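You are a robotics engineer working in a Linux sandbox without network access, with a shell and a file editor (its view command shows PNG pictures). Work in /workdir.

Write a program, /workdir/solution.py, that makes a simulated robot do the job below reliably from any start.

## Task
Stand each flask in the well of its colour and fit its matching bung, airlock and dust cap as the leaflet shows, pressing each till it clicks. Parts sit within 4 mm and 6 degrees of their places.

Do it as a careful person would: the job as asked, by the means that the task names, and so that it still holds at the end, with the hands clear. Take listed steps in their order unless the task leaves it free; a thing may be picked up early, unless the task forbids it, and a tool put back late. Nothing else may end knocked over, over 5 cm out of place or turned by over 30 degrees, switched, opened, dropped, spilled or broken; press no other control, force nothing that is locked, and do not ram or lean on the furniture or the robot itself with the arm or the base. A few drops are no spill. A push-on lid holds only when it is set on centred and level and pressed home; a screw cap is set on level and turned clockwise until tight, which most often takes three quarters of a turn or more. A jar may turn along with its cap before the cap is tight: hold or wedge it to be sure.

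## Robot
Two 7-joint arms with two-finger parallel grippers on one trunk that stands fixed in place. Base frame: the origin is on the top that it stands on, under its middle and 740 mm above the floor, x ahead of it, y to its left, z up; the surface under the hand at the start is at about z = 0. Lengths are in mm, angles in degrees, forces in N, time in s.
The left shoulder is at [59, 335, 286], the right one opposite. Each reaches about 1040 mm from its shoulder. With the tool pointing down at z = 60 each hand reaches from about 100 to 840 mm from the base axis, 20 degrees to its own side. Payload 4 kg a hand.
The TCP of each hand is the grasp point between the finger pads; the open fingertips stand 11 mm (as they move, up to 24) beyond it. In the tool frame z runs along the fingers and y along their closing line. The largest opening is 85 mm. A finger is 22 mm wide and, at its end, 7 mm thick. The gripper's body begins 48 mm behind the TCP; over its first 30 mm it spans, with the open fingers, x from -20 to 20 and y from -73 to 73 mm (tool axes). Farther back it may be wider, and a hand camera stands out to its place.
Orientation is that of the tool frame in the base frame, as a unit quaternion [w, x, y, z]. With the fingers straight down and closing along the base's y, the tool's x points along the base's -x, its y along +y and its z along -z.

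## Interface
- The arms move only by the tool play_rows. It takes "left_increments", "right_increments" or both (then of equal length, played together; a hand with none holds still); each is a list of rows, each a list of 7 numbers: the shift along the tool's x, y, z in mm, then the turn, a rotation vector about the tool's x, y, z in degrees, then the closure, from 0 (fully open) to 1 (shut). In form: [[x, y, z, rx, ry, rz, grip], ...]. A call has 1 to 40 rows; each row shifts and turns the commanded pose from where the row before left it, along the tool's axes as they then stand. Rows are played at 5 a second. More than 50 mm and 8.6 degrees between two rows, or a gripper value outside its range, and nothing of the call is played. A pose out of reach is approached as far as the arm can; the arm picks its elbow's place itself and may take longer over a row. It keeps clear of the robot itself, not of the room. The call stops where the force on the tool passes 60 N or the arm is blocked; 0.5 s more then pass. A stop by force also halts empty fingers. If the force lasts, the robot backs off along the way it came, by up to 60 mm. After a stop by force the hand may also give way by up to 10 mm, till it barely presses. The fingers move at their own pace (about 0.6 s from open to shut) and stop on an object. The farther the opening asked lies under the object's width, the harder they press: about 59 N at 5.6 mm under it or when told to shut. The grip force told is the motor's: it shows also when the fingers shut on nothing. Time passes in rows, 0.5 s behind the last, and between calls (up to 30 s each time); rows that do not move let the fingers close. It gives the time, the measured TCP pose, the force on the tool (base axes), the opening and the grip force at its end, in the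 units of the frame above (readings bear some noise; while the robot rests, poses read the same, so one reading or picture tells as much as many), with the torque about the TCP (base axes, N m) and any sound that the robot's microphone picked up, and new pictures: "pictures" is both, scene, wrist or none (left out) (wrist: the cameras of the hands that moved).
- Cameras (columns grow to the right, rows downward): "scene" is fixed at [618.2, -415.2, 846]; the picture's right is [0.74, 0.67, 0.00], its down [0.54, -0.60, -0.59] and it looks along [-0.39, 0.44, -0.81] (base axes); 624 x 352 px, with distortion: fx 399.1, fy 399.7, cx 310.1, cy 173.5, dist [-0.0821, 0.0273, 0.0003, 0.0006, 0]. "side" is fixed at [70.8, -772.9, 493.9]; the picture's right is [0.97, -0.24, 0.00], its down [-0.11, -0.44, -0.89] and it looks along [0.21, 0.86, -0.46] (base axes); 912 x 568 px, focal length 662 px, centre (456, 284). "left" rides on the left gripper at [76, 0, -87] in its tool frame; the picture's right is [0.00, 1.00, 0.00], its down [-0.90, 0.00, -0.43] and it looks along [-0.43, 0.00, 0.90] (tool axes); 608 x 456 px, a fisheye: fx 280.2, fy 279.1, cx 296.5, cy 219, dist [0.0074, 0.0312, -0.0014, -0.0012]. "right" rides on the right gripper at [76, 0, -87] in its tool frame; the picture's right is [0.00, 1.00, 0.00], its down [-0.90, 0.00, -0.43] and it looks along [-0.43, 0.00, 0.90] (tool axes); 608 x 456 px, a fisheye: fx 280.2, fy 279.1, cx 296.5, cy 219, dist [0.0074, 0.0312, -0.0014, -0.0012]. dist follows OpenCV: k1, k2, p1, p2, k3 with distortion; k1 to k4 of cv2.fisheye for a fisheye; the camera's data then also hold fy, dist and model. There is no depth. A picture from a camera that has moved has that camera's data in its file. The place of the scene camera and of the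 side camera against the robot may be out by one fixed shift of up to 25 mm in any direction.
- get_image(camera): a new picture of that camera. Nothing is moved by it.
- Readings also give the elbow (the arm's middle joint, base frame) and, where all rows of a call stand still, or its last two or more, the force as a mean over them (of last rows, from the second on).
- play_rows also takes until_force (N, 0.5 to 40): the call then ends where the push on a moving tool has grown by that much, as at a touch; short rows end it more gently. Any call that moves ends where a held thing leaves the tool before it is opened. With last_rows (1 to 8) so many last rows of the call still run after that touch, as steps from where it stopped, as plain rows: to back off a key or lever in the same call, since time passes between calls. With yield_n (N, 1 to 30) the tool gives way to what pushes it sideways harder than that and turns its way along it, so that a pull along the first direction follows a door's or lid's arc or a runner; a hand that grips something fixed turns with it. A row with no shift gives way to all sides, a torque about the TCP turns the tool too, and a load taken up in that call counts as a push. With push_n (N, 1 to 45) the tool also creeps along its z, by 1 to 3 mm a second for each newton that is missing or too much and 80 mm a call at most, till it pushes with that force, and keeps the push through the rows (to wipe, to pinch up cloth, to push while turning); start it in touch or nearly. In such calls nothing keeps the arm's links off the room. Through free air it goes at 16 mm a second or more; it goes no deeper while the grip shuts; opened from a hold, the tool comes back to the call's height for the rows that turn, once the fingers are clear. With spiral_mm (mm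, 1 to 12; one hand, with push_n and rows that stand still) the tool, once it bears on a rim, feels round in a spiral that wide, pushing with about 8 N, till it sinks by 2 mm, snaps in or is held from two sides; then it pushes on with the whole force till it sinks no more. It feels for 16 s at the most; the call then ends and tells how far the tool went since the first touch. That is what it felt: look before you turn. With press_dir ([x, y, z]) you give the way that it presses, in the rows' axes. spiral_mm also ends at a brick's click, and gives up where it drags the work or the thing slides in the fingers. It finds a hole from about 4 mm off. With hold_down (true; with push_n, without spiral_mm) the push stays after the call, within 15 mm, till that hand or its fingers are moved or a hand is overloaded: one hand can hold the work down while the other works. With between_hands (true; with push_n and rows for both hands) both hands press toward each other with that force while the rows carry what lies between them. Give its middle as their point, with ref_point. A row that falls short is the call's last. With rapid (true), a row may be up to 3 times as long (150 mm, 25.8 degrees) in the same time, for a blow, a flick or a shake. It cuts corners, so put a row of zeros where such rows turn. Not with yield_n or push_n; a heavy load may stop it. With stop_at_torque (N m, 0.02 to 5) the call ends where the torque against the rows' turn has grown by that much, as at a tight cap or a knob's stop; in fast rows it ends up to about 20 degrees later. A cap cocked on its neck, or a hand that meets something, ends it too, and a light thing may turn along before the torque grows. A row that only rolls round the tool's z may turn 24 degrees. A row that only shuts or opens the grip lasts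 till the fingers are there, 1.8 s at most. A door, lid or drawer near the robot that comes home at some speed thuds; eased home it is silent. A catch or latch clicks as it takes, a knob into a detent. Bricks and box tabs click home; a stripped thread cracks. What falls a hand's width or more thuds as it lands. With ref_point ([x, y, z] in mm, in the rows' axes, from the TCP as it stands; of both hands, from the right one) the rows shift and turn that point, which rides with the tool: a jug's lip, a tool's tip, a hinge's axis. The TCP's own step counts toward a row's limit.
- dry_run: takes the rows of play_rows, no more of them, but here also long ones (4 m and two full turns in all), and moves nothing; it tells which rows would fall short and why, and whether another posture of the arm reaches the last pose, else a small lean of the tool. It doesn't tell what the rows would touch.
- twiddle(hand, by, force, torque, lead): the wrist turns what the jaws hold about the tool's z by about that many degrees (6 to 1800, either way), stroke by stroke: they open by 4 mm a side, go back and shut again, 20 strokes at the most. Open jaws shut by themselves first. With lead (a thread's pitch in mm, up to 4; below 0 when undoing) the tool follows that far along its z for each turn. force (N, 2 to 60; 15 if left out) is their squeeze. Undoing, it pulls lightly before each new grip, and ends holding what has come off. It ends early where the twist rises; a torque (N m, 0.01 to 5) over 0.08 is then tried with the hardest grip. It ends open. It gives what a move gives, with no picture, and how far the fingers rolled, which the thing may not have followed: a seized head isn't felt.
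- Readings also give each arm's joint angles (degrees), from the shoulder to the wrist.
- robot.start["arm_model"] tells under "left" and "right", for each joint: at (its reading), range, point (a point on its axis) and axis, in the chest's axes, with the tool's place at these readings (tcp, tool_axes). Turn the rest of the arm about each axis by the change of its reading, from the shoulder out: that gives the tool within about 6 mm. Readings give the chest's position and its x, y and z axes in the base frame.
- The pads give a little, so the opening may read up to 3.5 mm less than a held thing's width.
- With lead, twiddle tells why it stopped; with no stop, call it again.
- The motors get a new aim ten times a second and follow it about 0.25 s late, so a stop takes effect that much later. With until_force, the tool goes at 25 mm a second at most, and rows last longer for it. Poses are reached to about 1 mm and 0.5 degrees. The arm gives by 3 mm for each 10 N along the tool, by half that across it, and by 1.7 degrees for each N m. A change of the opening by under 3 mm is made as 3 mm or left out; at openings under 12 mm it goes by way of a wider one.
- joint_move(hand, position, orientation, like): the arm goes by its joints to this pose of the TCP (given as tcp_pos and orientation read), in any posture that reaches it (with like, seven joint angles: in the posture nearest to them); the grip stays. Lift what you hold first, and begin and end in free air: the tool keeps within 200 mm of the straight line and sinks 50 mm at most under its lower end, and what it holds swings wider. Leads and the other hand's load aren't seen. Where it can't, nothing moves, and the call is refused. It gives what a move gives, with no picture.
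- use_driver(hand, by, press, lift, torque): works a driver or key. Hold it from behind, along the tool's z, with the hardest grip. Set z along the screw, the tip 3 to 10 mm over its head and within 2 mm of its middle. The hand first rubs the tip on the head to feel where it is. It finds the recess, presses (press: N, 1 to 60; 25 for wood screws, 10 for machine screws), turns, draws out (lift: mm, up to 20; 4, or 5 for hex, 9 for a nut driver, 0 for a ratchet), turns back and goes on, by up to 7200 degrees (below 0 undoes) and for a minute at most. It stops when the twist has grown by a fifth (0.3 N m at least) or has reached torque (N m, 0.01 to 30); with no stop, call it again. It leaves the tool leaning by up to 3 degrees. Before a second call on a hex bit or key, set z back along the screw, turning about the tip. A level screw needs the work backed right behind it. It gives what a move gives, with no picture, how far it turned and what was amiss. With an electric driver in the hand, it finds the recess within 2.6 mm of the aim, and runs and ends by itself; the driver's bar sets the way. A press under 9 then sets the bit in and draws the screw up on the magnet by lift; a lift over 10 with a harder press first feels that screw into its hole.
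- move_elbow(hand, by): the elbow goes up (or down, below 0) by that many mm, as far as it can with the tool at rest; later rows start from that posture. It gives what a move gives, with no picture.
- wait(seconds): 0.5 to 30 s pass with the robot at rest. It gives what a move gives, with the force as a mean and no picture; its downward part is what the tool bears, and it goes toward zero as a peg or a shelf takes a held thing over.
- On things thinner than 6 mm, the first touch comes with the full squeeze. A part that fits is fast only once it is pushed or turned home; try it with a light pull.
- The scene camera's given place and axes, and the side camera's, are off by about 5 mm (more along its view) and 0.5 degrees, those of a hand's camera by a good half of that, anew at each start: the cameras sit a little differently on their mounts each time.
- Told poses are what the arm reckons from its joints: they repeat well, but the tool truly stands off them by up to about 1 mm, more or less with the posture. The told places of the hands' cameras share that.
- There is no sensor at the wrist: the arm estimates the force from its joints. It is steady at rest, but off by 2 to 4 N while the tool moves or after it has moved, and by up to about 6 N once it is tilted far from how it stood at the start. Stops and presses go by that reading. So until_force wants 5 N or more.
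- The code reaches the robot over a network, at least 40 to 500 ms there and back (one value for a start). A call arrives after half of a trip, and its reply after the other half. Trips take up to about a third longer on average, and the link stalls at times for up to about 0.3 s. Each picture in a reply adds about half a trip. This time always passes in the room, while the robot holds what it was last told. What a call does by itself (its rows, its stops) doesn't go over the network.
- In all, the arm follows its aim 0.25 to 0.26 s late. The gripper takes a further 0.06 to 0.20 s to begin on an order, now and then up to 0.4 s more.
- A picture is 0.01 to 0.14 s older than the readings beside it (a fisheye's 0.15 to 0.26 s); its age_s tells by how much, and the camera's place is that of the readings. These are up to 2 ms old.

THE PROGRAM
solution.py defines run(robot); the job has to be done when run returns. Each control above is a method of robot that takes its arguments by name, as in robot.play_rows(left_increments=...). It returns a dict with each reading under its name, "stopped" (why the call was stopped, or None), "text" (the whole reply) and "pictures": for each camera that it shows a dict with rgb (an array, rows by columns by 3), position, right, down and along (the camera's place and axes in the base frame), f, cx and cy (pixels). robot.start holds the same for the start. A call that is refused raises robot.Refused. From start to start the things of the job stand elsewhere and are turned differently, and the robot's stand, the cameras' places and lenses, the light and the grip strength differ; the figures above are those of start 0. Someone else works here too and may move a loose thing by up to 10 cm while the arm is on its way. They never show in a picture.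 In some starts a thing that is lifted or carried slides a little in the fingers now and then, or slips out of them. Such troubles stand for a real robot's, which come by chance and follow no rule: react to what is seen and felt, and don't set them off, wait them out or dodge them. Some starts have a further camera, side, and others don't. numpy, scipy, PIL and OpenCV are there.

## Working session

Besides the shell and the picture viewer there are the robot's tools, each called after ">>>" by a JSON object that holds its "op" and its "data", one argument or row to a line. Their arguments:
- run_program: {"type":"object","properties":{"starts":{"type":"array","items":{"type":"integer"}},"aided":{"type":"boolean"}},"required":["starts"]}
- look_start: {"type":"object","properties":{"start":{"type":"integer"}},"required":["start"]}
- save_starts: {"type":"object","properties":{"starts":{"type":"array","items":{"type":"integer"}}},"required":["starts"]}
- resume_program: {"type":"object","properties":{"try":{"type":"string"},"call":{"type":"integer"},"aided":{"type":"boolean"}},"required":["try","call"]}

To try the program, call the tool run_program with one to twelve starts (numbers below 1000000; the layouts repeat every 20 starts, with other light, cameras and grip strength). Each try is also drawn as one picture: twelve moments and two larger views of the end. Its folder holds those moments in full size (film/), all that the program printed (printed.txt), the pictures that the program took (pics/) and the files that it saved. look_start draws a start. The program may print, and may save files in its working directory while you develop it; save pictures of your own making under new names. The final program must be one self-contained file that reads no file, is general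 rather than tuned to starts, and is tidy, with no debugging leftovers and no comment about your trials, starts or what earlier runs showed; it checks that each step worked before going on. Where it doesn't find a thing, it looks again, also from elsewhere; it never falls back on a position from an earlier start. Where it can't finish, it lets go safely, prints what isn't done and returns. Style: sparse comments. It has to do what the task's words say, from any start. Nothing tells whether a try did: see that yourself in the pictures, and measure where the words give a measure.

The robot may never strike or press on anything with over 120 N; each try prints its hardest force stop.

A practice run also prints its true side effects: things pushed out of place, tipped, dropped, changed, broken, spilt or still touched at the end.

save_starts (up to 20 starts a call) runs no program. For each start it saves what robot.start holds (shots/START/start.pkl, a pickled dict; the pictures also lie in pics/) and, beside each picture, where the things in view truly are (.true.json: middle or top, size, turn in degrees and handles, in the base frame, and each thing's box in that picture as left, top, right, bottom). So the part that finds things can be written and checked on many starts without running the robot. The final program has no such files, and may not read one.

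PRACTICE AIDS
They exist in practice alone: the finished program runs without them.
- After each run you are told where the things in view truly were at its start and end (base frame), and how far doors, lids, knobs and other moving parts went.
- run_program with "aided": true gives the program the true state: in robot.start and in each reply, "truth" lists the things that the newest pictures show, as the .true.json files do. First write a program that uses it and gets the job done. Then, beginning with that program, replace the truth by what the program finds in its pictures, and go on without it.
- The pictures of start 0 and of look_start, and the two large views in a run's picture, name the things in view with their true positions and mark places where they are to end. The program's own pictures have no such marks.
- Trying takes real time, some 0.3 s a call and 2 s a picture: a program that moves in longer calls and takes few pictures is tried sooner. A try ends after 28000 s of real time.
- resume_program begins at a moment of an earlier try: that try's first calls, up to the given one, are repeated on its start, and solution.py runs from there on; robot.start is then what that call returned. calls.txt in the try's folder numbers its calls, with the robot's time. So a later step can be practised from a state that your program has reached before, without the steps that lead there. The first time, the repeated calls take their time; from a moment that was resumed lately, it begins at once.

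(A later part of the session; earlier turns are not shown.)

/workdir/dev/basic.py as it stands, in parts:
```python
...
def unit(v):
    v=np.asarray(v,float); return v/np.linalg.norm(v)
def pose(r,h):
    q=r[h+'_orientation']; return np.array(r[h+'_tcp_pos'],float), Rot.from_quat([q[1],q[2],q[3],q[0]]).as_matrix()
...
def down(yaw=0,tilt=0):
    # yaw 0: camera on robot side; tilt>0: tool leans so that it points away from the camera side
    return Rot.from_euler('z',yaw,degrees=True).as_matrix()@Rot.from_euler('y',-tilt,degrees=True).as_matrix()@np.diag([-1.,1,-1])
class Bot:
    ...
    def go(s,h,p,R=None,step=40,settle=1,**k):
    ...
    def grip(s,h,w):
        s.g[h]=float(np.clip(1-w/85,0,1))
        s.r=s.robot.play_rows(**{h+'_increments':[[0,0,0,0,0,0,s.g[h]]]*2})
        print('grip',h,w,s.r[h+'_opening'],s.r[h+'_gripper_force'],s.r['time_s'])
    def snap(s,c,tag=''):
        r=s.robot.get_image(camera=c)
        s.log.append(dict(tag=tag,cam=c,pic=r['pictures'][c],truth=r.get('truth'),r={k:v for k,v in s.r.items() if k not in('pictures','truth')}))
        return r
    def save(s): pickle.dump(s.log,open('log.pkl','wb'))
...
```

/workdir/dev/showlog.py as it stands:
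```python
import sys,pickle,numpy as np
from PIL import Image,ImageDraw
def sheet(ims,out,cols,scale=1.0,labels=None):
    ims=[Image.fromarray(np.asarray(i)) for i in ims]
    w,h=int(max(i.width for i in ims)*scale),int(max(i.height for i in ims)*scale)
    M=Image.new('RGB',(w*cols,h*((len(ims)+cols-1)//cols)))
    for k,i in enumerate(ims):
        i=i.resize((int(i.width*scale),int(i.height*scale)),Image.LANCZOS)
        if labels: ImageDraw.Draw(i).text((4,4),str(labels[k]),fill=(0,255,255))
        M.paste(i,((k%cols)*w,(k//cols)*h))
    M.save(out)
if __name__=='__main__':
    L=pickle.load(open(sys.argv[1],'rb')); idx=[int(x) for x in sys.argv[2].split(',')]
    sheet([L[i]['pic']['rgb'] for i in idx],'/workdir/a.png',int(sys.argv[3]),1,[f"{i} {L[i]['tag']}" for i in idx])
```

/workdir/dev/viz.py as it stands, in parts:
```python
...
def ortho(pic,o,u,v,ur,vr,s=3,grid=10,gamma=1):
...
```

View /workdir/a.png

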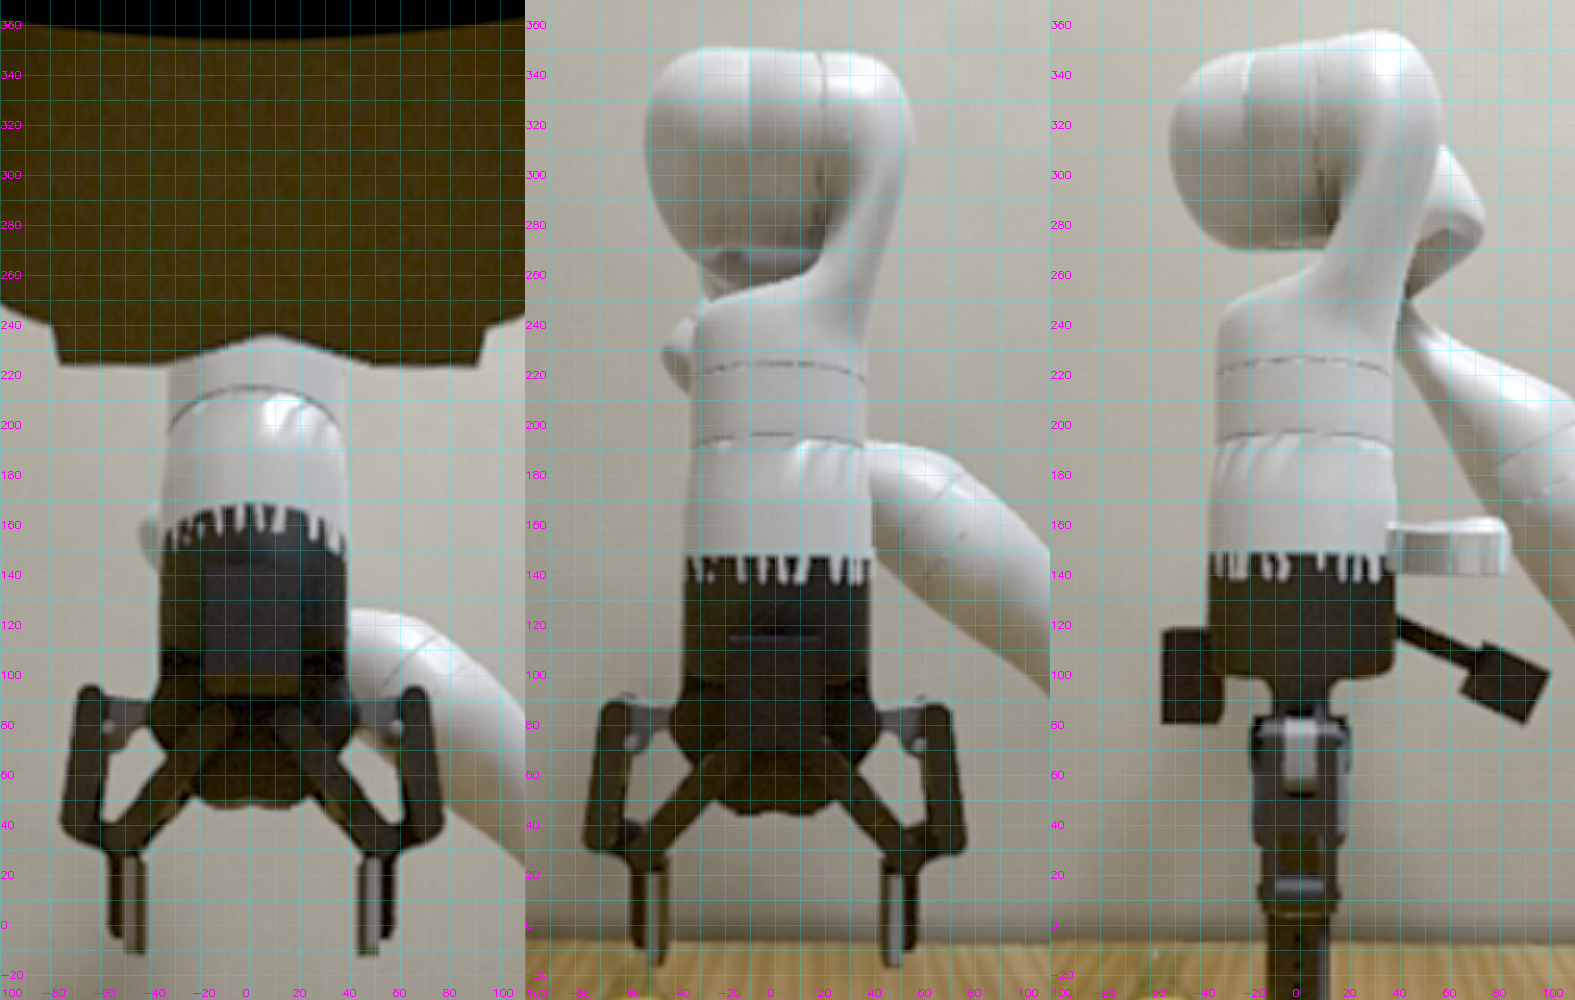

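View /workdir/b.png

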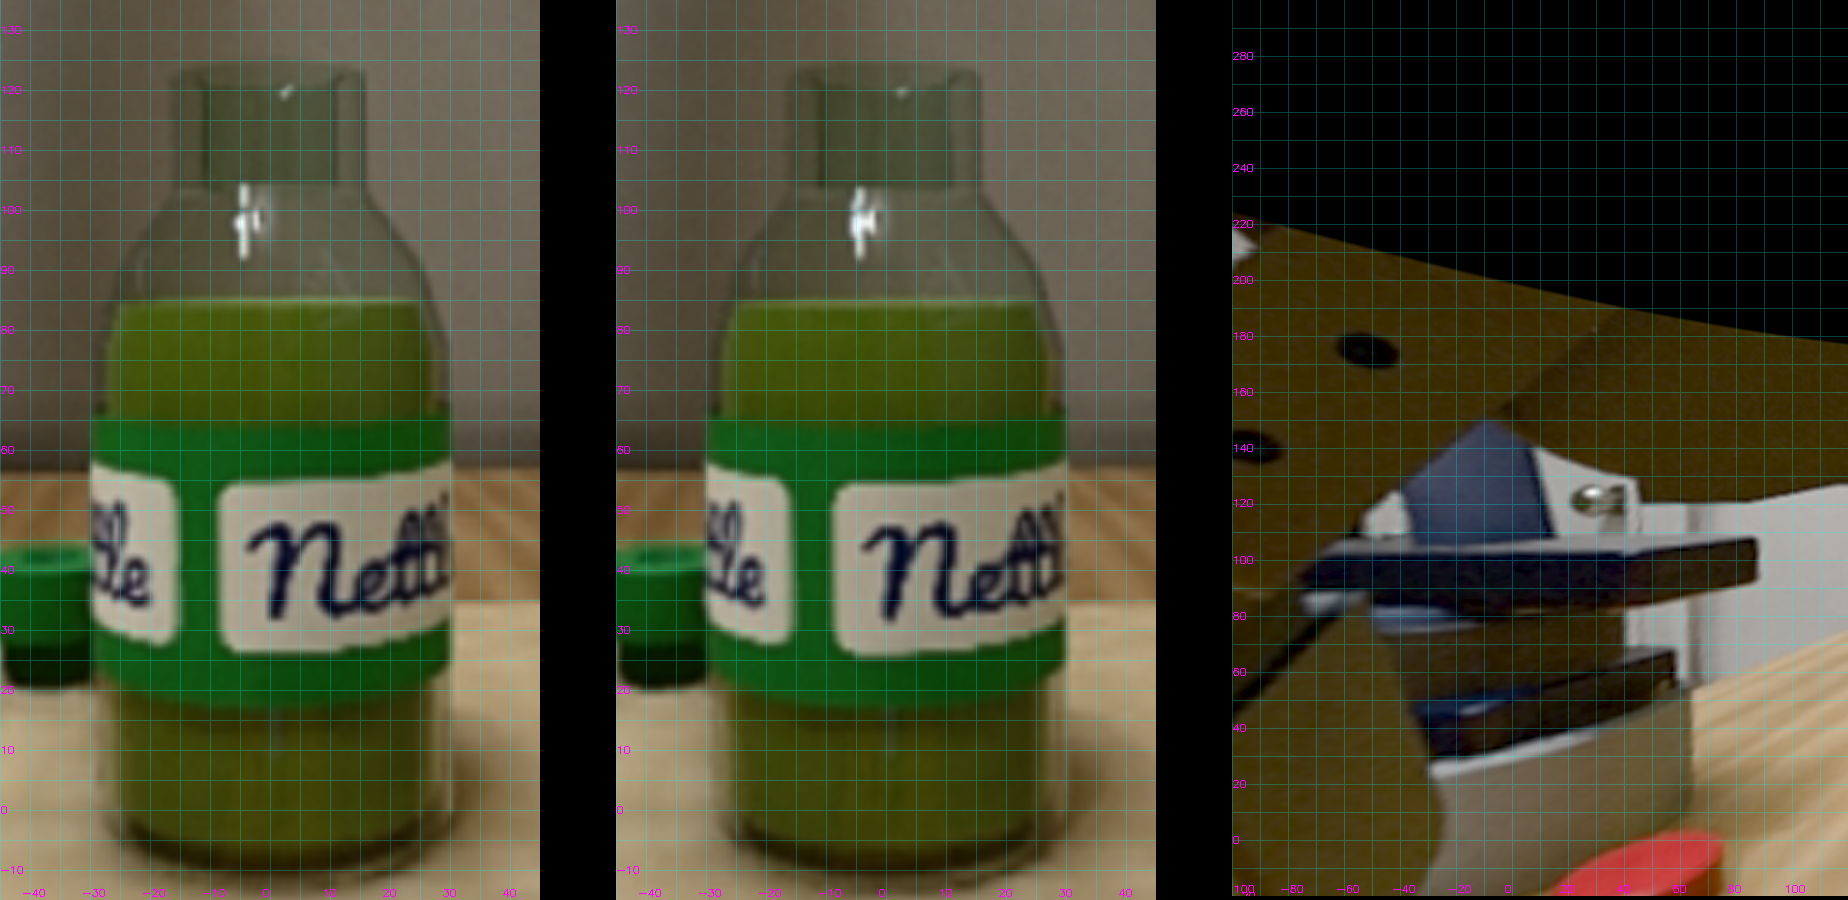

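```bash
cd /workdir/dev; cat > kin0.py <<'E'
class Arm0:
    def __init__(s,m,chest):
        s.at=np.array(m['at']); s.rng=np.array(m['range']); s.pt=np.array(m['point'])+chest; s.ax=np.array([unit(a) for a in m['axis']])
        s.tcp=np.array(m['tcp'])+chest; s.R=Rot.from_matrix(np.array(m['tool_axes']).T).as_matrix()
    def fk(s,q):
        R=np.eye(3);t=np.zeros(3);P=[];A=[]
        for i in range(7):
            p=R@s.pt[i]+t;a=R@s.ax[i];P.append(p);A.append(a)
            D=Rot.from_rotvec(a*np.radians(q[i]-s.at[i])).as_matrix()
            R=D@R;t=D@(t-p)+p
        return R@s.tcp+t,R@s.R,np.array(P),np.array(A)
    def ik(s,p,R,q):
        q=np.array(q,float)
        for _ in range(100):
            p0,R0,P,A=s.fk(q)
            e=np.r_[p-p0,300*Rot.from_matrix(R@R0.T).as_rotvec()]
            if np.linalg.norm(e)<.01: break
            J=np.vstack([np.cross(A,p0-P).T,300*A.T])
            d=np.degrees(J.T@np.linalg.solve(J@J.T+100*np.eye(6),e)); q+=d*min(1,10/np.abs(d).max())
        return q
E
cat > t.py <<'E'
exec(open('basic.py').read()); exec(open('kin0.py').read())
st=pickle.load(open('../shots/0/start.pkl','rb'))
for h in ('left','right'):
    a=Arm0(st['arm_model'][h],np.array(st['chest position']))
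    p,R,P,A=a.fk(np.zeros(7)); print(np.round(p,1),np.round(R,3),np.round(P,1),np.round(A,3),sep='\n')
    for run in ('002','003'):
        for l in pickle.load(open(f'../runs/{run}_start0/log.pkl','rb'))[5::3]:
            r=l['r'];p,R,P,A=a.fk(r[h+'_joint angles']);p0,R0=pose(r,h)
            print(h,np.round(p-p0,1),np.round(np.degrees(Rot.from_matrix(R.T@R0).magnitude()),2),np.round(P[3]-r[h+'_elbow']))
E
python3 t.py
cat > e3.py <<'E'
def run(robot):
    b=Bot(robot)
    arms={h:Arm0(robot.start['arm_model'][h],np.array(robot.start['chest position'])) for h in b.g}
    def jm(h,q):
        p,R,_,_=arms[h].fk(q); x,y,z,w=Rot.from_matrix(R).as_quat(); t=b.r['time_s']; q0=np.array(b.r[h+'_joint angles']); w0=time.time()
        try: b.r=robot.joint_move(hand=h,position=[float(v) for v in p],orientation=[float(v) for v in (w,x,y,z)],like=[float(v) for v in q])
        except robot.Refused as e: print('refused',e); return
        p1,R1=pose(b.r,h)
        print('jm',h,np.round(q),'maxd',np.round(np.abs(q-q0).max()),'dt',round(b.r['time_s']-t,1),'dq',np.round(b.r[h+'_joint angles']-q,1),'err',np.round(p1-p,1),round(np.degrees(Rot.from_matrix(R1.T@R).magnitude()),2),b.r['stopped'],round(time.time()-w0,1))
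    q=np.array(b.r['left_joint angles']); jm('left',q+[-70,0,0,0,0,0,0]); print(b.r['text'])
    h='right'; q=np.array(b.r[h+'_joint angles'])
    jm(h,q+[5,0,0,0,0,0,0])
    q1=q+[0,0,0,0,0,0,-200]; jm(h,q1)
    for k in range(3): b.go(h,pose(b.r,h)[0],settle=5)
    b.go(h,pose(b.r,h)[0]-[0,0,80]);b.go(h,pose(b.r,h)[0]+[0,0,80])
    for yaw,tilt,seed in ((90,50,[0,30,0,90,0,60,-130]),(45,50,[0,30,0,90,0,60,-160]),(0,45,[20,30,-40,90,0,60,130]),(-90,45,[20,30,0,90,0,60,50]),(180,40,[20,30,0,90,0,60,-40]),(120,60,[-30,50,0,90,0,60,-90])):
        q=arms[h].ik(np.array([340,0,300.]),down(yaw,tilt),seed); jm(h,q)
        b.go(h,pose(b.r,h)[0],settle=5)
        b.go(h,pose(b.r,h)[0]-[0,0,80],step=15);b.go(h,pose(b.r,h)[0]+[0,0,80])
E
cat basic.py kin0.py e3.py > ../solution.py
```

```text
[  60.1  328.7 1330.6]
[[-1.  0. -0.]
 [-0. -1. -0.]
 [-0. -0.  1.]]
[[  60.1  330.1  157.6]
 [  60.1  335.5  285.9]
 [  60.   341.9  496.3]
 [  60.1  335.5  706.7]
 [  60.   329.1  915.2]
 [  60.1  328.9 1021.1]
 [  60.   328.7 1188.5]]
[[ 0.  0. -1.]
 [-0.  1.  0.]
 [-0. -0.  1.]
 [-0.  1.  0.]
 [-0. -0.  1.]
 [-0.  1.  0.]
 [-0. -0.  1.]]
left [0.1 0.5 0.4] 0.05 [ 0.  0. -0.]
left [0.1 0.4 0.4] 0.12 [ 0.  0. -0.]
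left [ 0.1 -0.   0.4] 0.05 [ 0. -1. -0.]
left [0.2 0.  0.1] 0.08 [ 0. -0.  0.]
left [0.3 0.3 0.2] 0.07 [-0. -0.  0.]
left [ 0.1 -0.4  0.3] 0.1 [0. 0. 0.]
left [-0.1 -0.2  0.3] 0.06 [-0. -0.  1.]
left [ 0.3 -0.3  0.4] 0.11 [-0. -0.  0.]
left [0.6 0.2 0.4] 0.1 [-0. -0.  1.]
[  60.  -328.5 1330.5]
[[-1. -0. -0.]
 [ 0. -1.  0.]
 [-0.  0.  1.]]
[[  60.1 -329.9  157.6]
 [  60.  -335.3  285.9]
 [  60.1 -341.6  496.3]
 [  60.1 -335.2  706.7]
 [  60.  -328.9  915. ]
 [  60.1 -328.8 1021. ]
 [  60.1 -328.5 1188.4]]
[[ 0.  0.  1.]
 [-0.  1.  0.]
 [-0.  0. -1.]
 [-0.  1.  0.]
 [ 0.  0. -1.]
 [ 0.  1.  0.]
 [ 0. -0. -1.]]
right [-0.1  0.6  0.1] 0.15 [ 1. -0.  0.]
right [0.5 0.2 0.3] 0.07 [-0.  0.  0.]
right [0.  0.  0.2] 0.07 [ 0.  1. -0.]
right [-0.   0.3  0. ] 0.13 [ 0. -0. -0.]
right [ 0.2 -0.3  0.5] 0.12 [ 1. -0.  0.]
right [ 0.2 -0.3  0.5] 0.09 [-0.  0.  0.]
right [-0.2  0.4  0.1] 0.04 [1. 1. 0.]
right [0.  0.  0.3] 0.07 [-0. -0. -0.]
right [0.1 0.  0.2] 0.12 [0. 0. 0.]
```

>>> {"op": "run_program", "data": {
  "starts": [0]
}}

```text
start 0: the program ran to its end; ended at 85 s after 32 calls; force stops 0; side effects: none; picture: runs/004_start0/film.png
truly, at the start (base frame, mm): slate flask stand middle [367.0, 50.0, 27.0], turned 88.0 degrees; ginger flask middle [424.0, 335.0, 70.0], turned 53.0 degrees; nettle flask middle [260.0, 230.0, 70.0], turned 38.0 degrees; bramble flask middle [408.0, 249.0, 70.0], turned 92.0 degrees; rubber bung middle [158.0, -13.0, 14.0], turned 66.0 degrees; airlock middle [428.0, -125.0, 24.0], turned -29.0 degrees; dust cap middle [257.0, 39.0, 16.0], turned -126.0 degrees; rubber bung middle [210.0, 306.0, 23.0], turned 119.0 degrees; airlock middle [296.0, -354.0, 15.0], turned -90.0 degrees; dust cap middle [245.0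, -206.0, 16.0], turned -176.0 degrees; rubber bung middle [190.0, -188.0, 23.0], turned 119.0 degrees; airlock middle [363.0, -269.0, 15.0], turned 172.0 degrees; dust cap middle [81.0, -33.0, 7.0], turned 98.0 degrees; airlock leaflet middle [617.0, 62.0, 133.0], turned -85.0 degrees; airlock parts board middle [305.0, 60.0, 13.0], turned -90.0 degrees
truly, at the end (base frame, mm): slate flask stand middle [367.0, 50.0, 27.0], turned 88.0 degrees; ginger flask middle [424.0, 335.0, 70.0], turned 53.0 degrees; nettle flask middle [260.0, 230.0, 70.0], turned 38.0 degrees; bramble flask middle [408.0, 249.0, 70.0], turned 92.0 degrees; rubber bung middle [158.0, -13.0, 14.0], turned 66.0 degrees; airlock middle [428.0, -125.0, 24.0], turned -29.0 degrees; dust cap middle [257.0, 39.0, 16.0], turned -126.0 degrees; rubber bung middle [210.0, 306.0, 23.0], turned 119.0 degrees; airlock middle [296.0, -354.0, 15.0], turned -90.0 degrees; dust cap middle [245.0, -206.0, 16.0], turned -176.0 degrees; rubber bung middle [190.0, -188.0, 23.0], turned 119.0 degrees; airlock middle [363.0, -269.0, 15.0], turned 172.0 degrees; dust cap middle [81.0, -33.0, 7.0], turned 98.0 degrees; airlock parts board middle [305.0, 60.0, 13.0], turned -90.0 degrees; airlock leaflet middle [617.0, 62.0, 133.0], turned -85.0 degrees
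9 None [5.9, -6.4, -43.5, 135.2, -37.2, -0.5, -148.9]
go right [3.403e+02 3.000e-01 2.202e+02] err [-0.6  0.  -0.2] 0.0 F [-1.8, 0.6, -1.8] t 40.9 None [8.9, 15.3, -54.1, 144.7, -41.5, -32.3, -144.5]
go right [3.397e+02 3.000e-01 3.000e+02] err [ 0.6 -0.4  0.1] 0.11 F [0.0, 1.5, -3.5] t 42.4 None [5.6, -6.4, -43.6, 135.2, -32.3, -0.4, -153.7]
jm right [ 56.  13. -27. 114.  58.  64.  66.] maxd 219.0 dt 11.8 dq [-0.6  0.1 -0.7 -0.1  0.   0.2 -0.1] err [-0.5  0.  -0.3] 0.14 None 8.7
go right [339.5   0.  299.7] err [0. 0. 0.] 0.0 F [0.2, 1.0, -1.5] t 56.0 None [55.9, 12.7, -27.9, 113.5, 58.5, 64.6, 65.5]
go right [339.5   0.  219.7] err [0.7 0.  0.1] 0.0 F [0.1, 1.4, -1.0] t 58.0 None [59.0, 21.6, -25.8, 121.1, 69.1, 59.6, 48.2]
go right [340.2   0.  299.8] err [-0.4 -0.3  0.5] 0.19 F [0.1, 0.7, -1.3] t 59.1 None [55.4, 12.6, -28.3, 113.4, 58.4, 64.6, 65.7]
jm right [ 63.  47.   0.  53.  22. 120.  31.] maxd 60.0 dt 3.4 dq [ 7.7  0.3 18.5  0.7 -8.3 -2.3  7.8] err [ 0.1  0.  -0.2] 0.26 None 2.5
go right [340.1   0.  299.8] err [-0.1  0.   0.1] 0.0 F [1.9, -1.5, -0.7] t 64.3 None [70.6, 47.0, 18.8, 54.0, 13.3, 117.3, 39.2]
go right [340.    0.  219.9] err [-0.3 -0.1  0.2] 0.0 F [2.8, -0.1, -0.5] t 66.3 None [70.7, 50.6, 17.3, 62.0, 11.4, 106.7, 34.5]
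go right [ 3.397e+02 -1.000e-01  3.001e+02] err [0.3 0.  0.6] 0.28 F [3.3, 0.4, 0.3] t 67.6 None [70.7, 47.2, 19.1, 53.7, 13.1, 117.6, 39.6]
jm right [ 28.  42. -13.  61. -17. 109. -41.] maxd 81.0 dt 4.9 dq [ 0.2  0.1  0.1 -0.2 -0.   0.1 -0. ] err [-0.1 -0.1  0.2] 0.12 None 3.7
go right [ 3.399e+02 -1.000e-01  3.002e+02] err [-0.1  0.1 -0.2] 0.16 F [1.2, -0.5, -0.7] t 74.2 None [28.6, 41.6, -12.7, 61.2, -17.2, 108.9, -41.5]
go right [339.8  -0.  220. ] err [-0.1  0.  -0.1] 0.11 F [0.2, -1.5, -0.2] t 76.2 None [28.4, 45.4, -12.1, 69.3, -15.6, 98.0, -37.1]
go right [339.7   0.  299.9] err [ 0.6 -0.4  0.2] 0.16 F [1.9, -2.8, -1.4] t 77.3 None [28.6, 41.5, -12.5, 61.2, -17.2, 109.0, -41.4]
jm right [-17.  35. -46. 103. -40.  65. -62.] maxd 46.0 dt 3.0 dq [ 0.4 -0.2  0.7 -0.1 -0.3  0.3  0.4] err [ 0.1 -0.6 -0.4] 0.0 None 2.4
go right [340.1  -0.6 299.6] err [0.1 0.2 0. ] 0.16 F [-1.4, -0.2, -1.6] t 82.0 None [-16.9, 34.7, -45.0, 103.4, -40.2, 65.0, -61.8]
go right [340.2  -0.4 219.6] err [-0.6  0.8  0.6] 0.0 F [-1.4, 1.0, -1.3] t 84.0 None [-14.4, 43.3, -42.2, 108.2, -39.5, 55.4, -53.2]
go right [339.6   0.4 300.2] err [ 0.3 -0.2 -0.6] 0.16 F [-2.6, -0.8, -1.5] t 85.2 None [-16.8, 34.5, -45.0, 103.4, -40.3, 64.9, -61.8]
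```

```bash
cd /workdir; grep -E "^(jm|go|refused)|turn" runs/004_start0/printed.txt | head -18 | cut -c1-200; ls runs/004_start0/film
```

```text
jm left [-80.  17. -43.  93.  12.  75. 146.] maxd 70.0 dt 3.8 dq [ 1.4 -0.3  2.  -0.2 -0.7  0.1  0.7] err [0.1 0.3 0. ] 0.17 None 2.8
jm right [ 21.   9. -24.  88.   3.  84. 141.] maxd 5.0 dt 1.0 dq [-1.8  0.3 -2.4 -0.2  0.5  0.1 -0.7] err [0.2 0.3 0.2] 0.12 None 0.7
jm right [ 16.   9. -24.  88.   3.  84. -59.] maxd 199.0 dt 10.8 dq [ 0.2 -0.2  0.3  0.2 -0.1 -0.3  0.1] err [-0.1 -0.  -0.3] 0.21 None 7.0
go right [ 357.6 -116.4  361.2] err [ 0.1  0.  -0.1] 0.0 F [1.1, 1.0, -1.2] t 17.3 None [15.8, 8.5, -23.2, 88.0, 3.3, 84.1, -59.2]
go right [ 357.7 -116.4  361.1] err [0. 0. 0.] 0.0 F [1.2, 1.2, -0.9] t 19.1 None [15.8, 8.5, -23.2, 88.0, 3.3, 84.1, -59.2]
go right [ 357.7 -116.4  361.1] err [0. 0. 0.] 0.0 F [1.1, 1.0, -1.1] t 20.8 None [15.8, 8.5, -23.2, 88.0, 3.3, 84.1, -59.2]
go right [ 357.7 -116.4  281.1] err [-0.2  0.2  0.1] 0.11 F [1.1, 0.0, -1.6] t 22.0 None [16.4, 11.3, -22.9, 99.9, 4.5, 69.9, -60.5]
go right [ 357.5 -116.2  361.2] err [ 0.1 -0.4  0.3] 0.0 F [1.8, -0.7, -1.6] t 23.1 None [16.2, 8.5, -22.6, 88.0, 3.2, 84.2, -59.0]
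jm right [-11.  10. -33. 122. -61.  48. -68.] maxd 65.0 dt 4.1 dq [ 2.3 -0.3  2.6 -0.1 -0.3  0.5  0.3] err [ 0.1  0.1 -0.2] 0.1 None 2.8
go right [3.401e+02 1.000e-01 2.998e+02] err [-0.1  0.1  0.2] 0.09 F [-0.8, 0.2, -1.5] t 28.9 None [-8.3, 9.6, -30.0, 122.0, -61.7, 48.3, -67.6]
go right [3.4e+02 2.0e-01 2.2e+02] err [-0.6  0.2 -0.3] 0.16 F [-1.6, 0.4, -1.9] t 30.9 None [-8.3, 21.7, -33.5, 129.5, -74.4, 35.4, -46.5]
go right [339.4   0.4 299.7] err [ 0.1 -0.2  0.3] 0.11 F [-1.0, -0.7, -1.5] t 32.0 None [-5.8, 9.2, -27.2, 122.2, -62.1, 48.7, -67.3]
jm right [   5.   -6.  -44.  135.  -28.   -1. -158.] maxd 90.0 dt 5.2 dq [ 0.4  0.1  0.4 -0.1 -8.7  0.   8.7] err [-0.   0.3  0.3] 0.16 None 3.5
go right [3.400e+02 3.000e-01 3.003e+02] err [ 0.3  0.  -0.1] 0.0 F [-1.6, 1.1, -1.9] t 38.9 None [5.9, -6.4, -43.5, 135.2, -37.2, -0.5, -148.9]
go right [3.403e+02 3.000e-01 2.202e+02] err [-0.6  0.  -0.2] 0.0 F [-1.8, 0.6, -1.8] t 40.9 None [8.9, 15.3, -54.1, 144.7, -41.5, -32.3, -144.5]
go right [3.397e+02 3.000e-01 3.000e+02] err [ 0.6 -0.4  0.1] 0.11 F [0.0, 1.5, -3.5] t 42.4 None [5.6, -6.4, -43.6, 135.2, -32.3, -0.4, -153.7]
jm right [ 56.  13. -27. 114.  58.  64.  66.] maxd 219.0 dt 11.8 dq [-0.6  0.1 -0.7 -0.1  0.   0.2 -0.1] err [-0.5  0.  -0.3] 0.14 None 8.7
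go right [339.5   0.  299.7] err [0. 0. 0.] 0.0 F [0.2, 1.0, -1.5] t 56.0 None [55.9, 12.7, -27.9, 113.5, 58.5, 64.6, 65.5]
00_0s.png
01_16s.png
02_21s.png
03_27s.png
04_37s.png
05_42s.png
06_54s.png
07_63s.png
08_68s.png
09_74s.png
10_80s.png
11_85s.png
```

View /workdir/runs/004_start0/film.png

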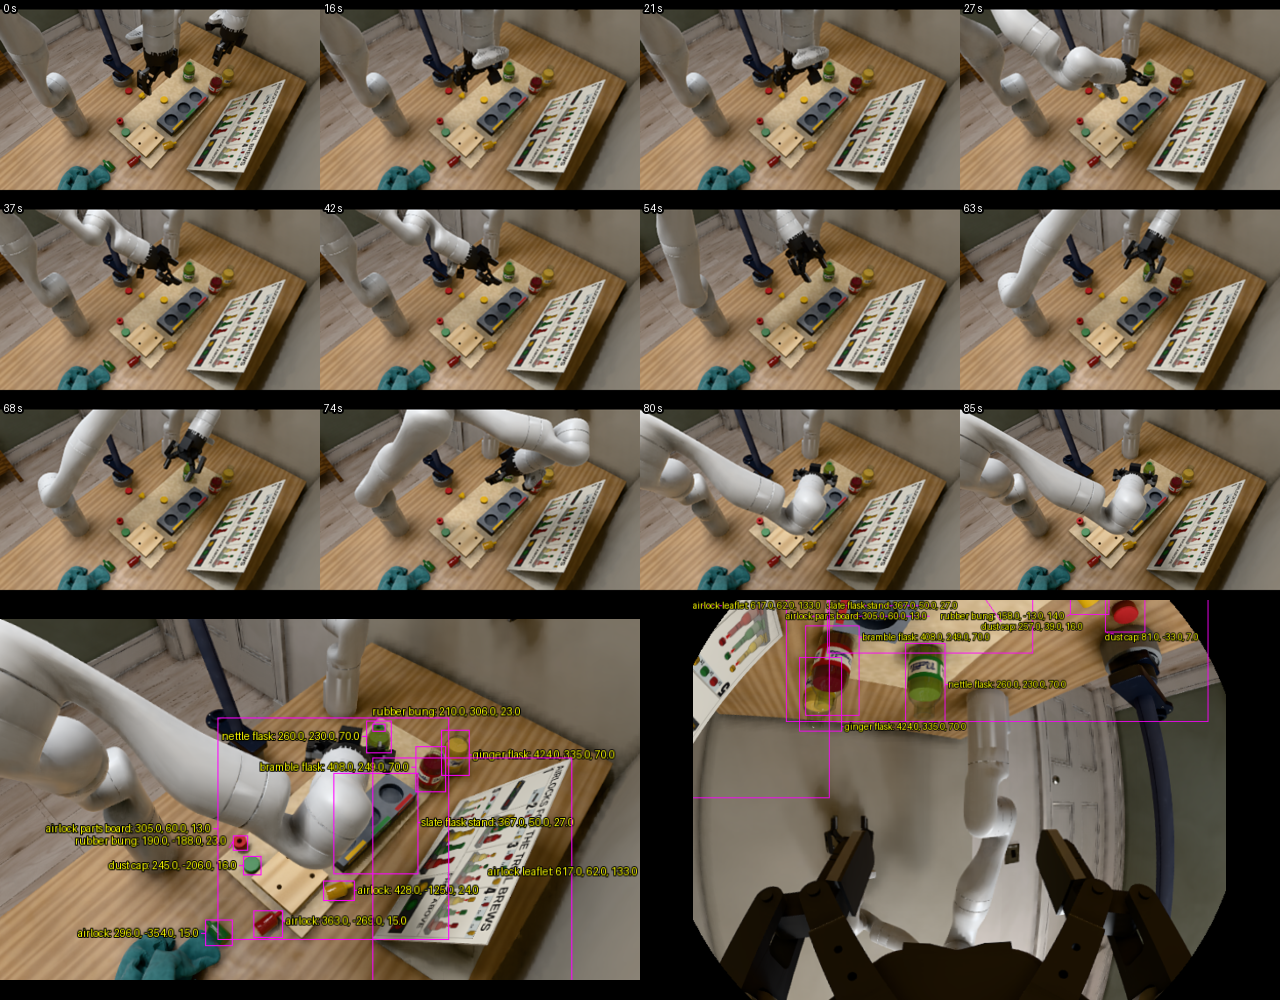

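```bash
cd /workdir/dev; python3 -c "
from viz import *
L=pickle.load(open('../runs/002_start0/log.pkl','rb'))
c,s=np.cos(np.radians(88)),np.sin(np.radians(88))
def ax(y): 
    y=np.radians(y); return [np.cos(y),np.sin(y),0],[-np.sin(y),np.cos(y),0]
a=ortho(L[11]['pic'],[367,50,45],[c,s,0],[-s,c,0],(-145,145),(-55,55),5,grid=10)
ims=[ortho(L[6]['pic'],[296,-354,15],[0,1,0],[-1,0,0],(-25,25),(-40,40),9,grid=5),ortho(L[7]['pic'],[363,-269,15],*ax(172),(-25,25),(-40,40),9,grid=5),ortho(L[8]['pic'],[428,-125,24],*ax(-29),(-25,25),(-40,40),9,grid=5)]
b=np.hstack(ims); b=np.pad(b,((0,0),(0,a.shape[1]-b.shape[1]),(0,0)))
cv2.imwrite('../a.png',np.vstack([a,b])[...,::-1])
"
```

```text
(no output)
```

View /workdir/a.png

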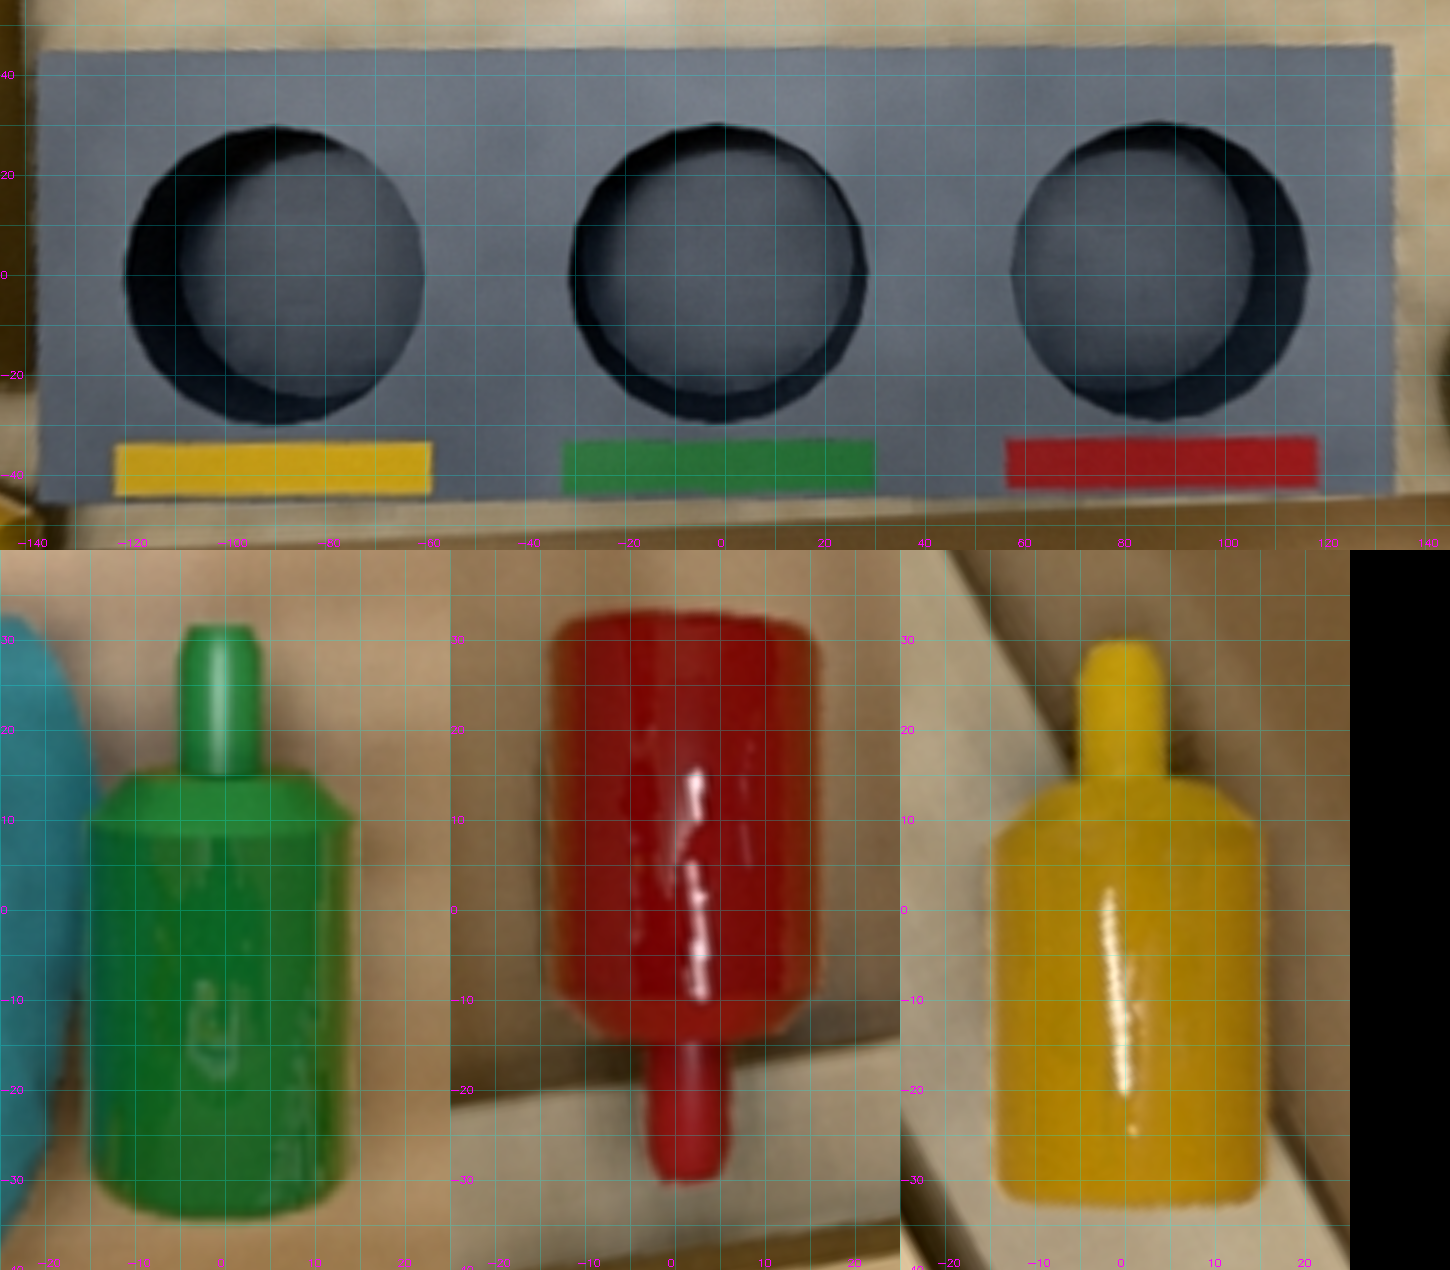

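```bash
cd /workdir/dev; cat > exp.py <<'E'
class X(Bot):
    def __init__(s,robot,model=None):
        super().__init__(robot)
        m=model or robot.start['arm_model']
        s.arms={h:Arm0(m[h],np.array(robot.start['chest position'])) for h in s.g}
    def jm(s,h,p,R,seed=None):
        q=s.arms[h].ik(np.array(p,float),R,s.r[h+'_joint angles'] if seed is None else seed); x,y,z,w=Rot.from_matrix(R).as_quat()
        s.r=s.robot.joint_move(hand=h,position=[float(v) for v in p],orientation=[float(v) for v in (w,x,y,z)],like=[float(v) for v in q])
        print('jm',h,p,np.round(q),s.r['stopped'])
    def rep(s,h,tag):
        r=s.r; extra={k:v for k,v in r.items() if k not in('text','truth','pictures') and not k.startswith(('left_','right_','chest','left j','right j'))}
        print(tag,r[h+'_tcp_pos'],'F',r[h+'_force'],'T',r[h+'_ft_torque'],'w',r[h+'_opening'],extra)
    def press(s,h,n=5,d=(0,0,-1),**k):
        R=pose(s.r,h)[1]
        s.r=s.robot.play_rows(**{h+'_increments':[[0,0,0,0,0,0,s.g[h]]]*n},press_dir=[float(v) for v in R.T@np.array(d,float)],**k); s.rep(h,'press %s'%k)
    def tr(s,name,near):
        t=[a for a in s.robot.get_image(camera='side')['truth'] if name in a['name']]
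        if t: a=min(t,key=lambda a:np.linalg.norm(np.array(a['centre'])-near)); print('truth',a['name'],a['centre'],a['tilt'],a['foot_top_z'])
E
cat > e4.py <<'E'
def run(robot):
    b=X(robot); h='left'
    b.go('right',[350,-300,330])
    b.grip(h,50); b.go(h,[260,230,200]); b.go(h,[260,230,137],step=15); b.grip(h,0); b.rep(h,'grasp')
    b.go(h,[260,230,210],step=20); b.rep(h,'lifted'); b.snap(h,'held flask'); b.tr('nettle',[260,230,140])
    b.go(h,[367,50,210]); b.go(h,[367+2.5,50,178],step=10); b.snap(h,'over')
    b.go(h,[367+2.5,50,140],step=3,until_force=6); b.rep(h,'touch'); b.tr('nettle',[367,50,100])
    b.press(h,push_n=12,spiral_mm=5); b.tr('nettle',[367,50,100]); print(b.r['text'])
    for f in (20,30,40): b.press(h,push_n=f); b.tr('nettle',[367,50,100])
    b.grip(h,50); b.go(h,[367,50,250]); b.snap(h,'placed'); b.tr('nettle',[367,50,100])
    b.go(h,[210,306,200]); b.go(h,[210,306,45],step=20); b.grip(h,0); b.rep(h,'grasp bung')
    b.go(h,[210,306,230]); b.snap(h,'held bung'); b.tr('bung',[210,306,200])
    b.go(h,[367,50,230]); b.go(h,[367+2,50,195],step=10); b.snap(h,'over')
    b.go(h,[367+2,50,160],step=3,until_force=6); b.rep(h,'touch'); b.tr('bung',[367,50,160])
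    b.press(h,push_n=12,spiral_mm=5); b.tr('bung',[367,50,160])
    for f in (20,30,40,45): b.press(h,push_n=f); b.tr('bung',[367,50,160])
    b.grip(h,50); b.go(h,[367,50,250]); b.snap(h,'placed'); b.tr('bung',[367,50,160])
    b.go(h,[350,330,330])
    b.save()
E
cat basic.py kin0.py exp.py e4.py > ../solution.py
```

```text
(no output)
```

>>> {"op": "run_program", "data": {
  "starts": [0],
  "aided": true
}}

```text
start 0: the program ran to its end; ended at 88 s after 51 calls; force stops 0; side effects: none; picture: runs/005_start0/film.png
truly, at the start (base frame, mm): slate flask stand middle [367.0, 50.0, 27.0], turned 88.0 degrees; ginger flask middle [424.0, 335.0, 70.0], turned 53.0 degrees; nettle flask middle [260.0, 230.0, 70.0], turned 38.0 degrees; bramble flask middle [408.0, 249.0, 70.0], turned 92.0 degrees; rubber bung middle [158.0, -13.0, 14.0], turned 66.0 degrees; airlock middle [428.0, -125.0, 24.0], turned -29.0 degrees; dust cap middle [257.0, 39.0, 16.0], turned -126.0 degrees; rubber bung middle [210.0, 306.0, 23.0], turned 119.0 degrees; airlock middle [296.0, -354.0, 15.0], turned -90.0 degrees; dust cap middle [245.0, -206.0, 16.0], turned -176.0 degrees; rubber bung middle [190.0, -188.0, 23.0], turned 119.0 degrees; airlock middle [363.0, -269.0, 15.0], turned 172.0 degrees; dust cap middle [81.0, -33.0, 7.0], turned 98.0 degrees; airlock leaflet middle [617.0, 62.0, 133.0], turned -85.0 degrees; airlock parts board middle [305.0, 60.0, 13.0], turned -90.0 degrees
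truly, at the end (base frame, mm): slate flask stand middle [367.0, 49.0, 27.0], turned 88.0 degrees; ginger flask middle [424.0, 334.0, 70.0], turned 53.0 degrees; nettle flask middle [367.0, 49.0, 88.0], turned 46.0 degrees; bramble flask middle [408.0, 248.0, 70.0], turned 92.0 degrees; rubber bung middle [158.0, -13.0, 14.0], turned 66.0 degrees; airlock middle [428.0, -125.0, 24.0], turned -29.0 degrees; dust cap middle [257.0, 39.0, 16.0], turned -126.0 degrees; rubber bung middle [210.0, 306.0, 23.0], turned 119.0 degrees; airlock middle [296.0, -354.0, 15.0], turned -90.0 degrees; dust cap middle [245.0, -206.0, 16.0], turned -176.0 degrees; rubber bung middle [190.0, -188.0, 23.0], turned 119.0 degrees; airlock middle [363.0, -269.0, 15.0], turned 172.0 degrees; dust cap middle [81.0, -33.0, 7.0], turned 98.0 degrees; teal t-shirt middle [308.0, -489.0, 35.0], its own corners (two of the hem, then the upper outer ends) [[333.0, -549.0, 1.0], [286.0, -498.0, 1.0], [319.0, -383.0, 1.0], [348.0, -465.0, 1.0]], the middle of its top edge [330.0, -473.0, 77.0], 17% lying open; airlock parts board middle [305.0, 60.0, 13.0], turned -90.0 degrees; airlock leaflet middle [617.0, 62.0, 133.0], turned -85.0 degrees
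': 49.6}
go left [210 306 230] err [-0.5 -0.6 -0.1] 0.11 F [0.3, 0.7, 0.2] t 50.8 None [22.1, -17.9, 9.2, 135.7, 3.1, 62.1, 164.5]
truth rubber bung [210.0, 306.0, 23.0] 0 [9.0, 36.0]
go left [367  50 230] err [ 1.3 -0.2 -0.8] 0.16 F [1.3, -0.2, 0.4] t 53.3 None [36.6, 19.5, -7.3, 98.0, 2.6, 62.7, 134.6]
go left [369  50 195] err [-0.8  0.3 -0.2] 0.0 F [0.7, -0.4, 0.2] t 54.9 None [36.4, 21.8, -7.5, 101.7, 3.2, 56.7, 134.1]
go left [369  50 160] err [ 0.4  0.3 13.1] 0.11 F [1.6, 0.0, -0.1] t 57.6 stopped in row 10 (left hand): the force on the tool changed by as much as was asked; the commanded pose now lies on the row's line, as far along as the tool got [36.2, 23.7, -7.7, 103.6, 3.7, 53.0, 133.7]
touch [369.4, 50.3, 173.1] F [1.6, 0.0, -0.1] T [-0.05, 0.19, 0.02] w 0.0 {'stopped': "stopped in row 10 (left hand): the force on the tool changed by as much as was asked; the commanded pose now lies on the row's line, as far along as the tool got", 'time_s': 57.6, 'stopped in row 10 (left hand)': "the force on the tool changed by as much as was asked; the commanded pose now lies on the row's line, as far along as the tool got"}
truth rubber bung [158.0, -13.0, 14.0] 63 [-12.0, 40.0]
press {'push_n': 12, 'spiral_mm': 5} [369.9, 48.3, 173.1] F [0.0, 2.0, 9.2] T [0.05, -0.14, 0.02] w 0.0 {'stopped': None, 'time_s': 74.9, 'the left tool went since the first touch': [-0.3, -1.4, 0.2]}
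truth rubber bung [158.0, -13.0, 14.0] 63 [-12.0, 40.0]
press {'push_n': 20} [370.7, 48.1, 173.0] F [0.0, 2.1, 18.6] T [0.4, -0.1, 0.04] w 0.0 {'stopped': None, 'time_s': 76.5}
truth rubber bung [158.0, -13.0, 14.0] 63 [-12.0, 40.0]
press {'push_n': 30} [372.2, 47.4, 173.1] F [-1.4, 5.0, 31.8] T [0.19, -0.34, 0.11] w 0.0 {'stopped': None, 'time_s': 78.2}
truth rubber bung [158.0, -13.0, 14.0] 63 [-12.0, 40.0]
press {'push_n': 40} [373.5, 47.1, 172.9] F [-0.7, 6.6, 39.4] T [-0.01, -0.29, 0.03] w 0.0 {'stopped': None, 'time_s': 79.9}
truth rubber bung [158.0, -13.0, 14.0] 63 [-12.0, 40.0]
press {'push_n': 45} [374.5, 46.4, 173.0] F [0.6, 6.7, 45.9] T [0.13, -0.26, 0.1] w 0.0 {'stopped': None, 'time_s': 81.6}
truth rubber bung [158.0, -13.0, 14.0] 63 [-12.0, 40.0]
grip left 50 50.0 0.1 83.9
go left [367  50 250] err [ -3.6   1.5 -22.5] 2.0 F [0.4, 1.3, 0.2] t 85.0 None [35.3, 19.0, -9.5, 99.3, 3.5, 61.9, 133.1]
truth rubber bung [158.0, -13.0, 14.0] 63 [-12.0, 40.0]
go left [350 330 330] err [ 1.3 -0.5  0.8] 0.11 F [-0.9, 0.9, 0.4] t 88.4 None [50.0, -5.1, 46.7, 105.5, 3.7, 77.9, 174.8]
```

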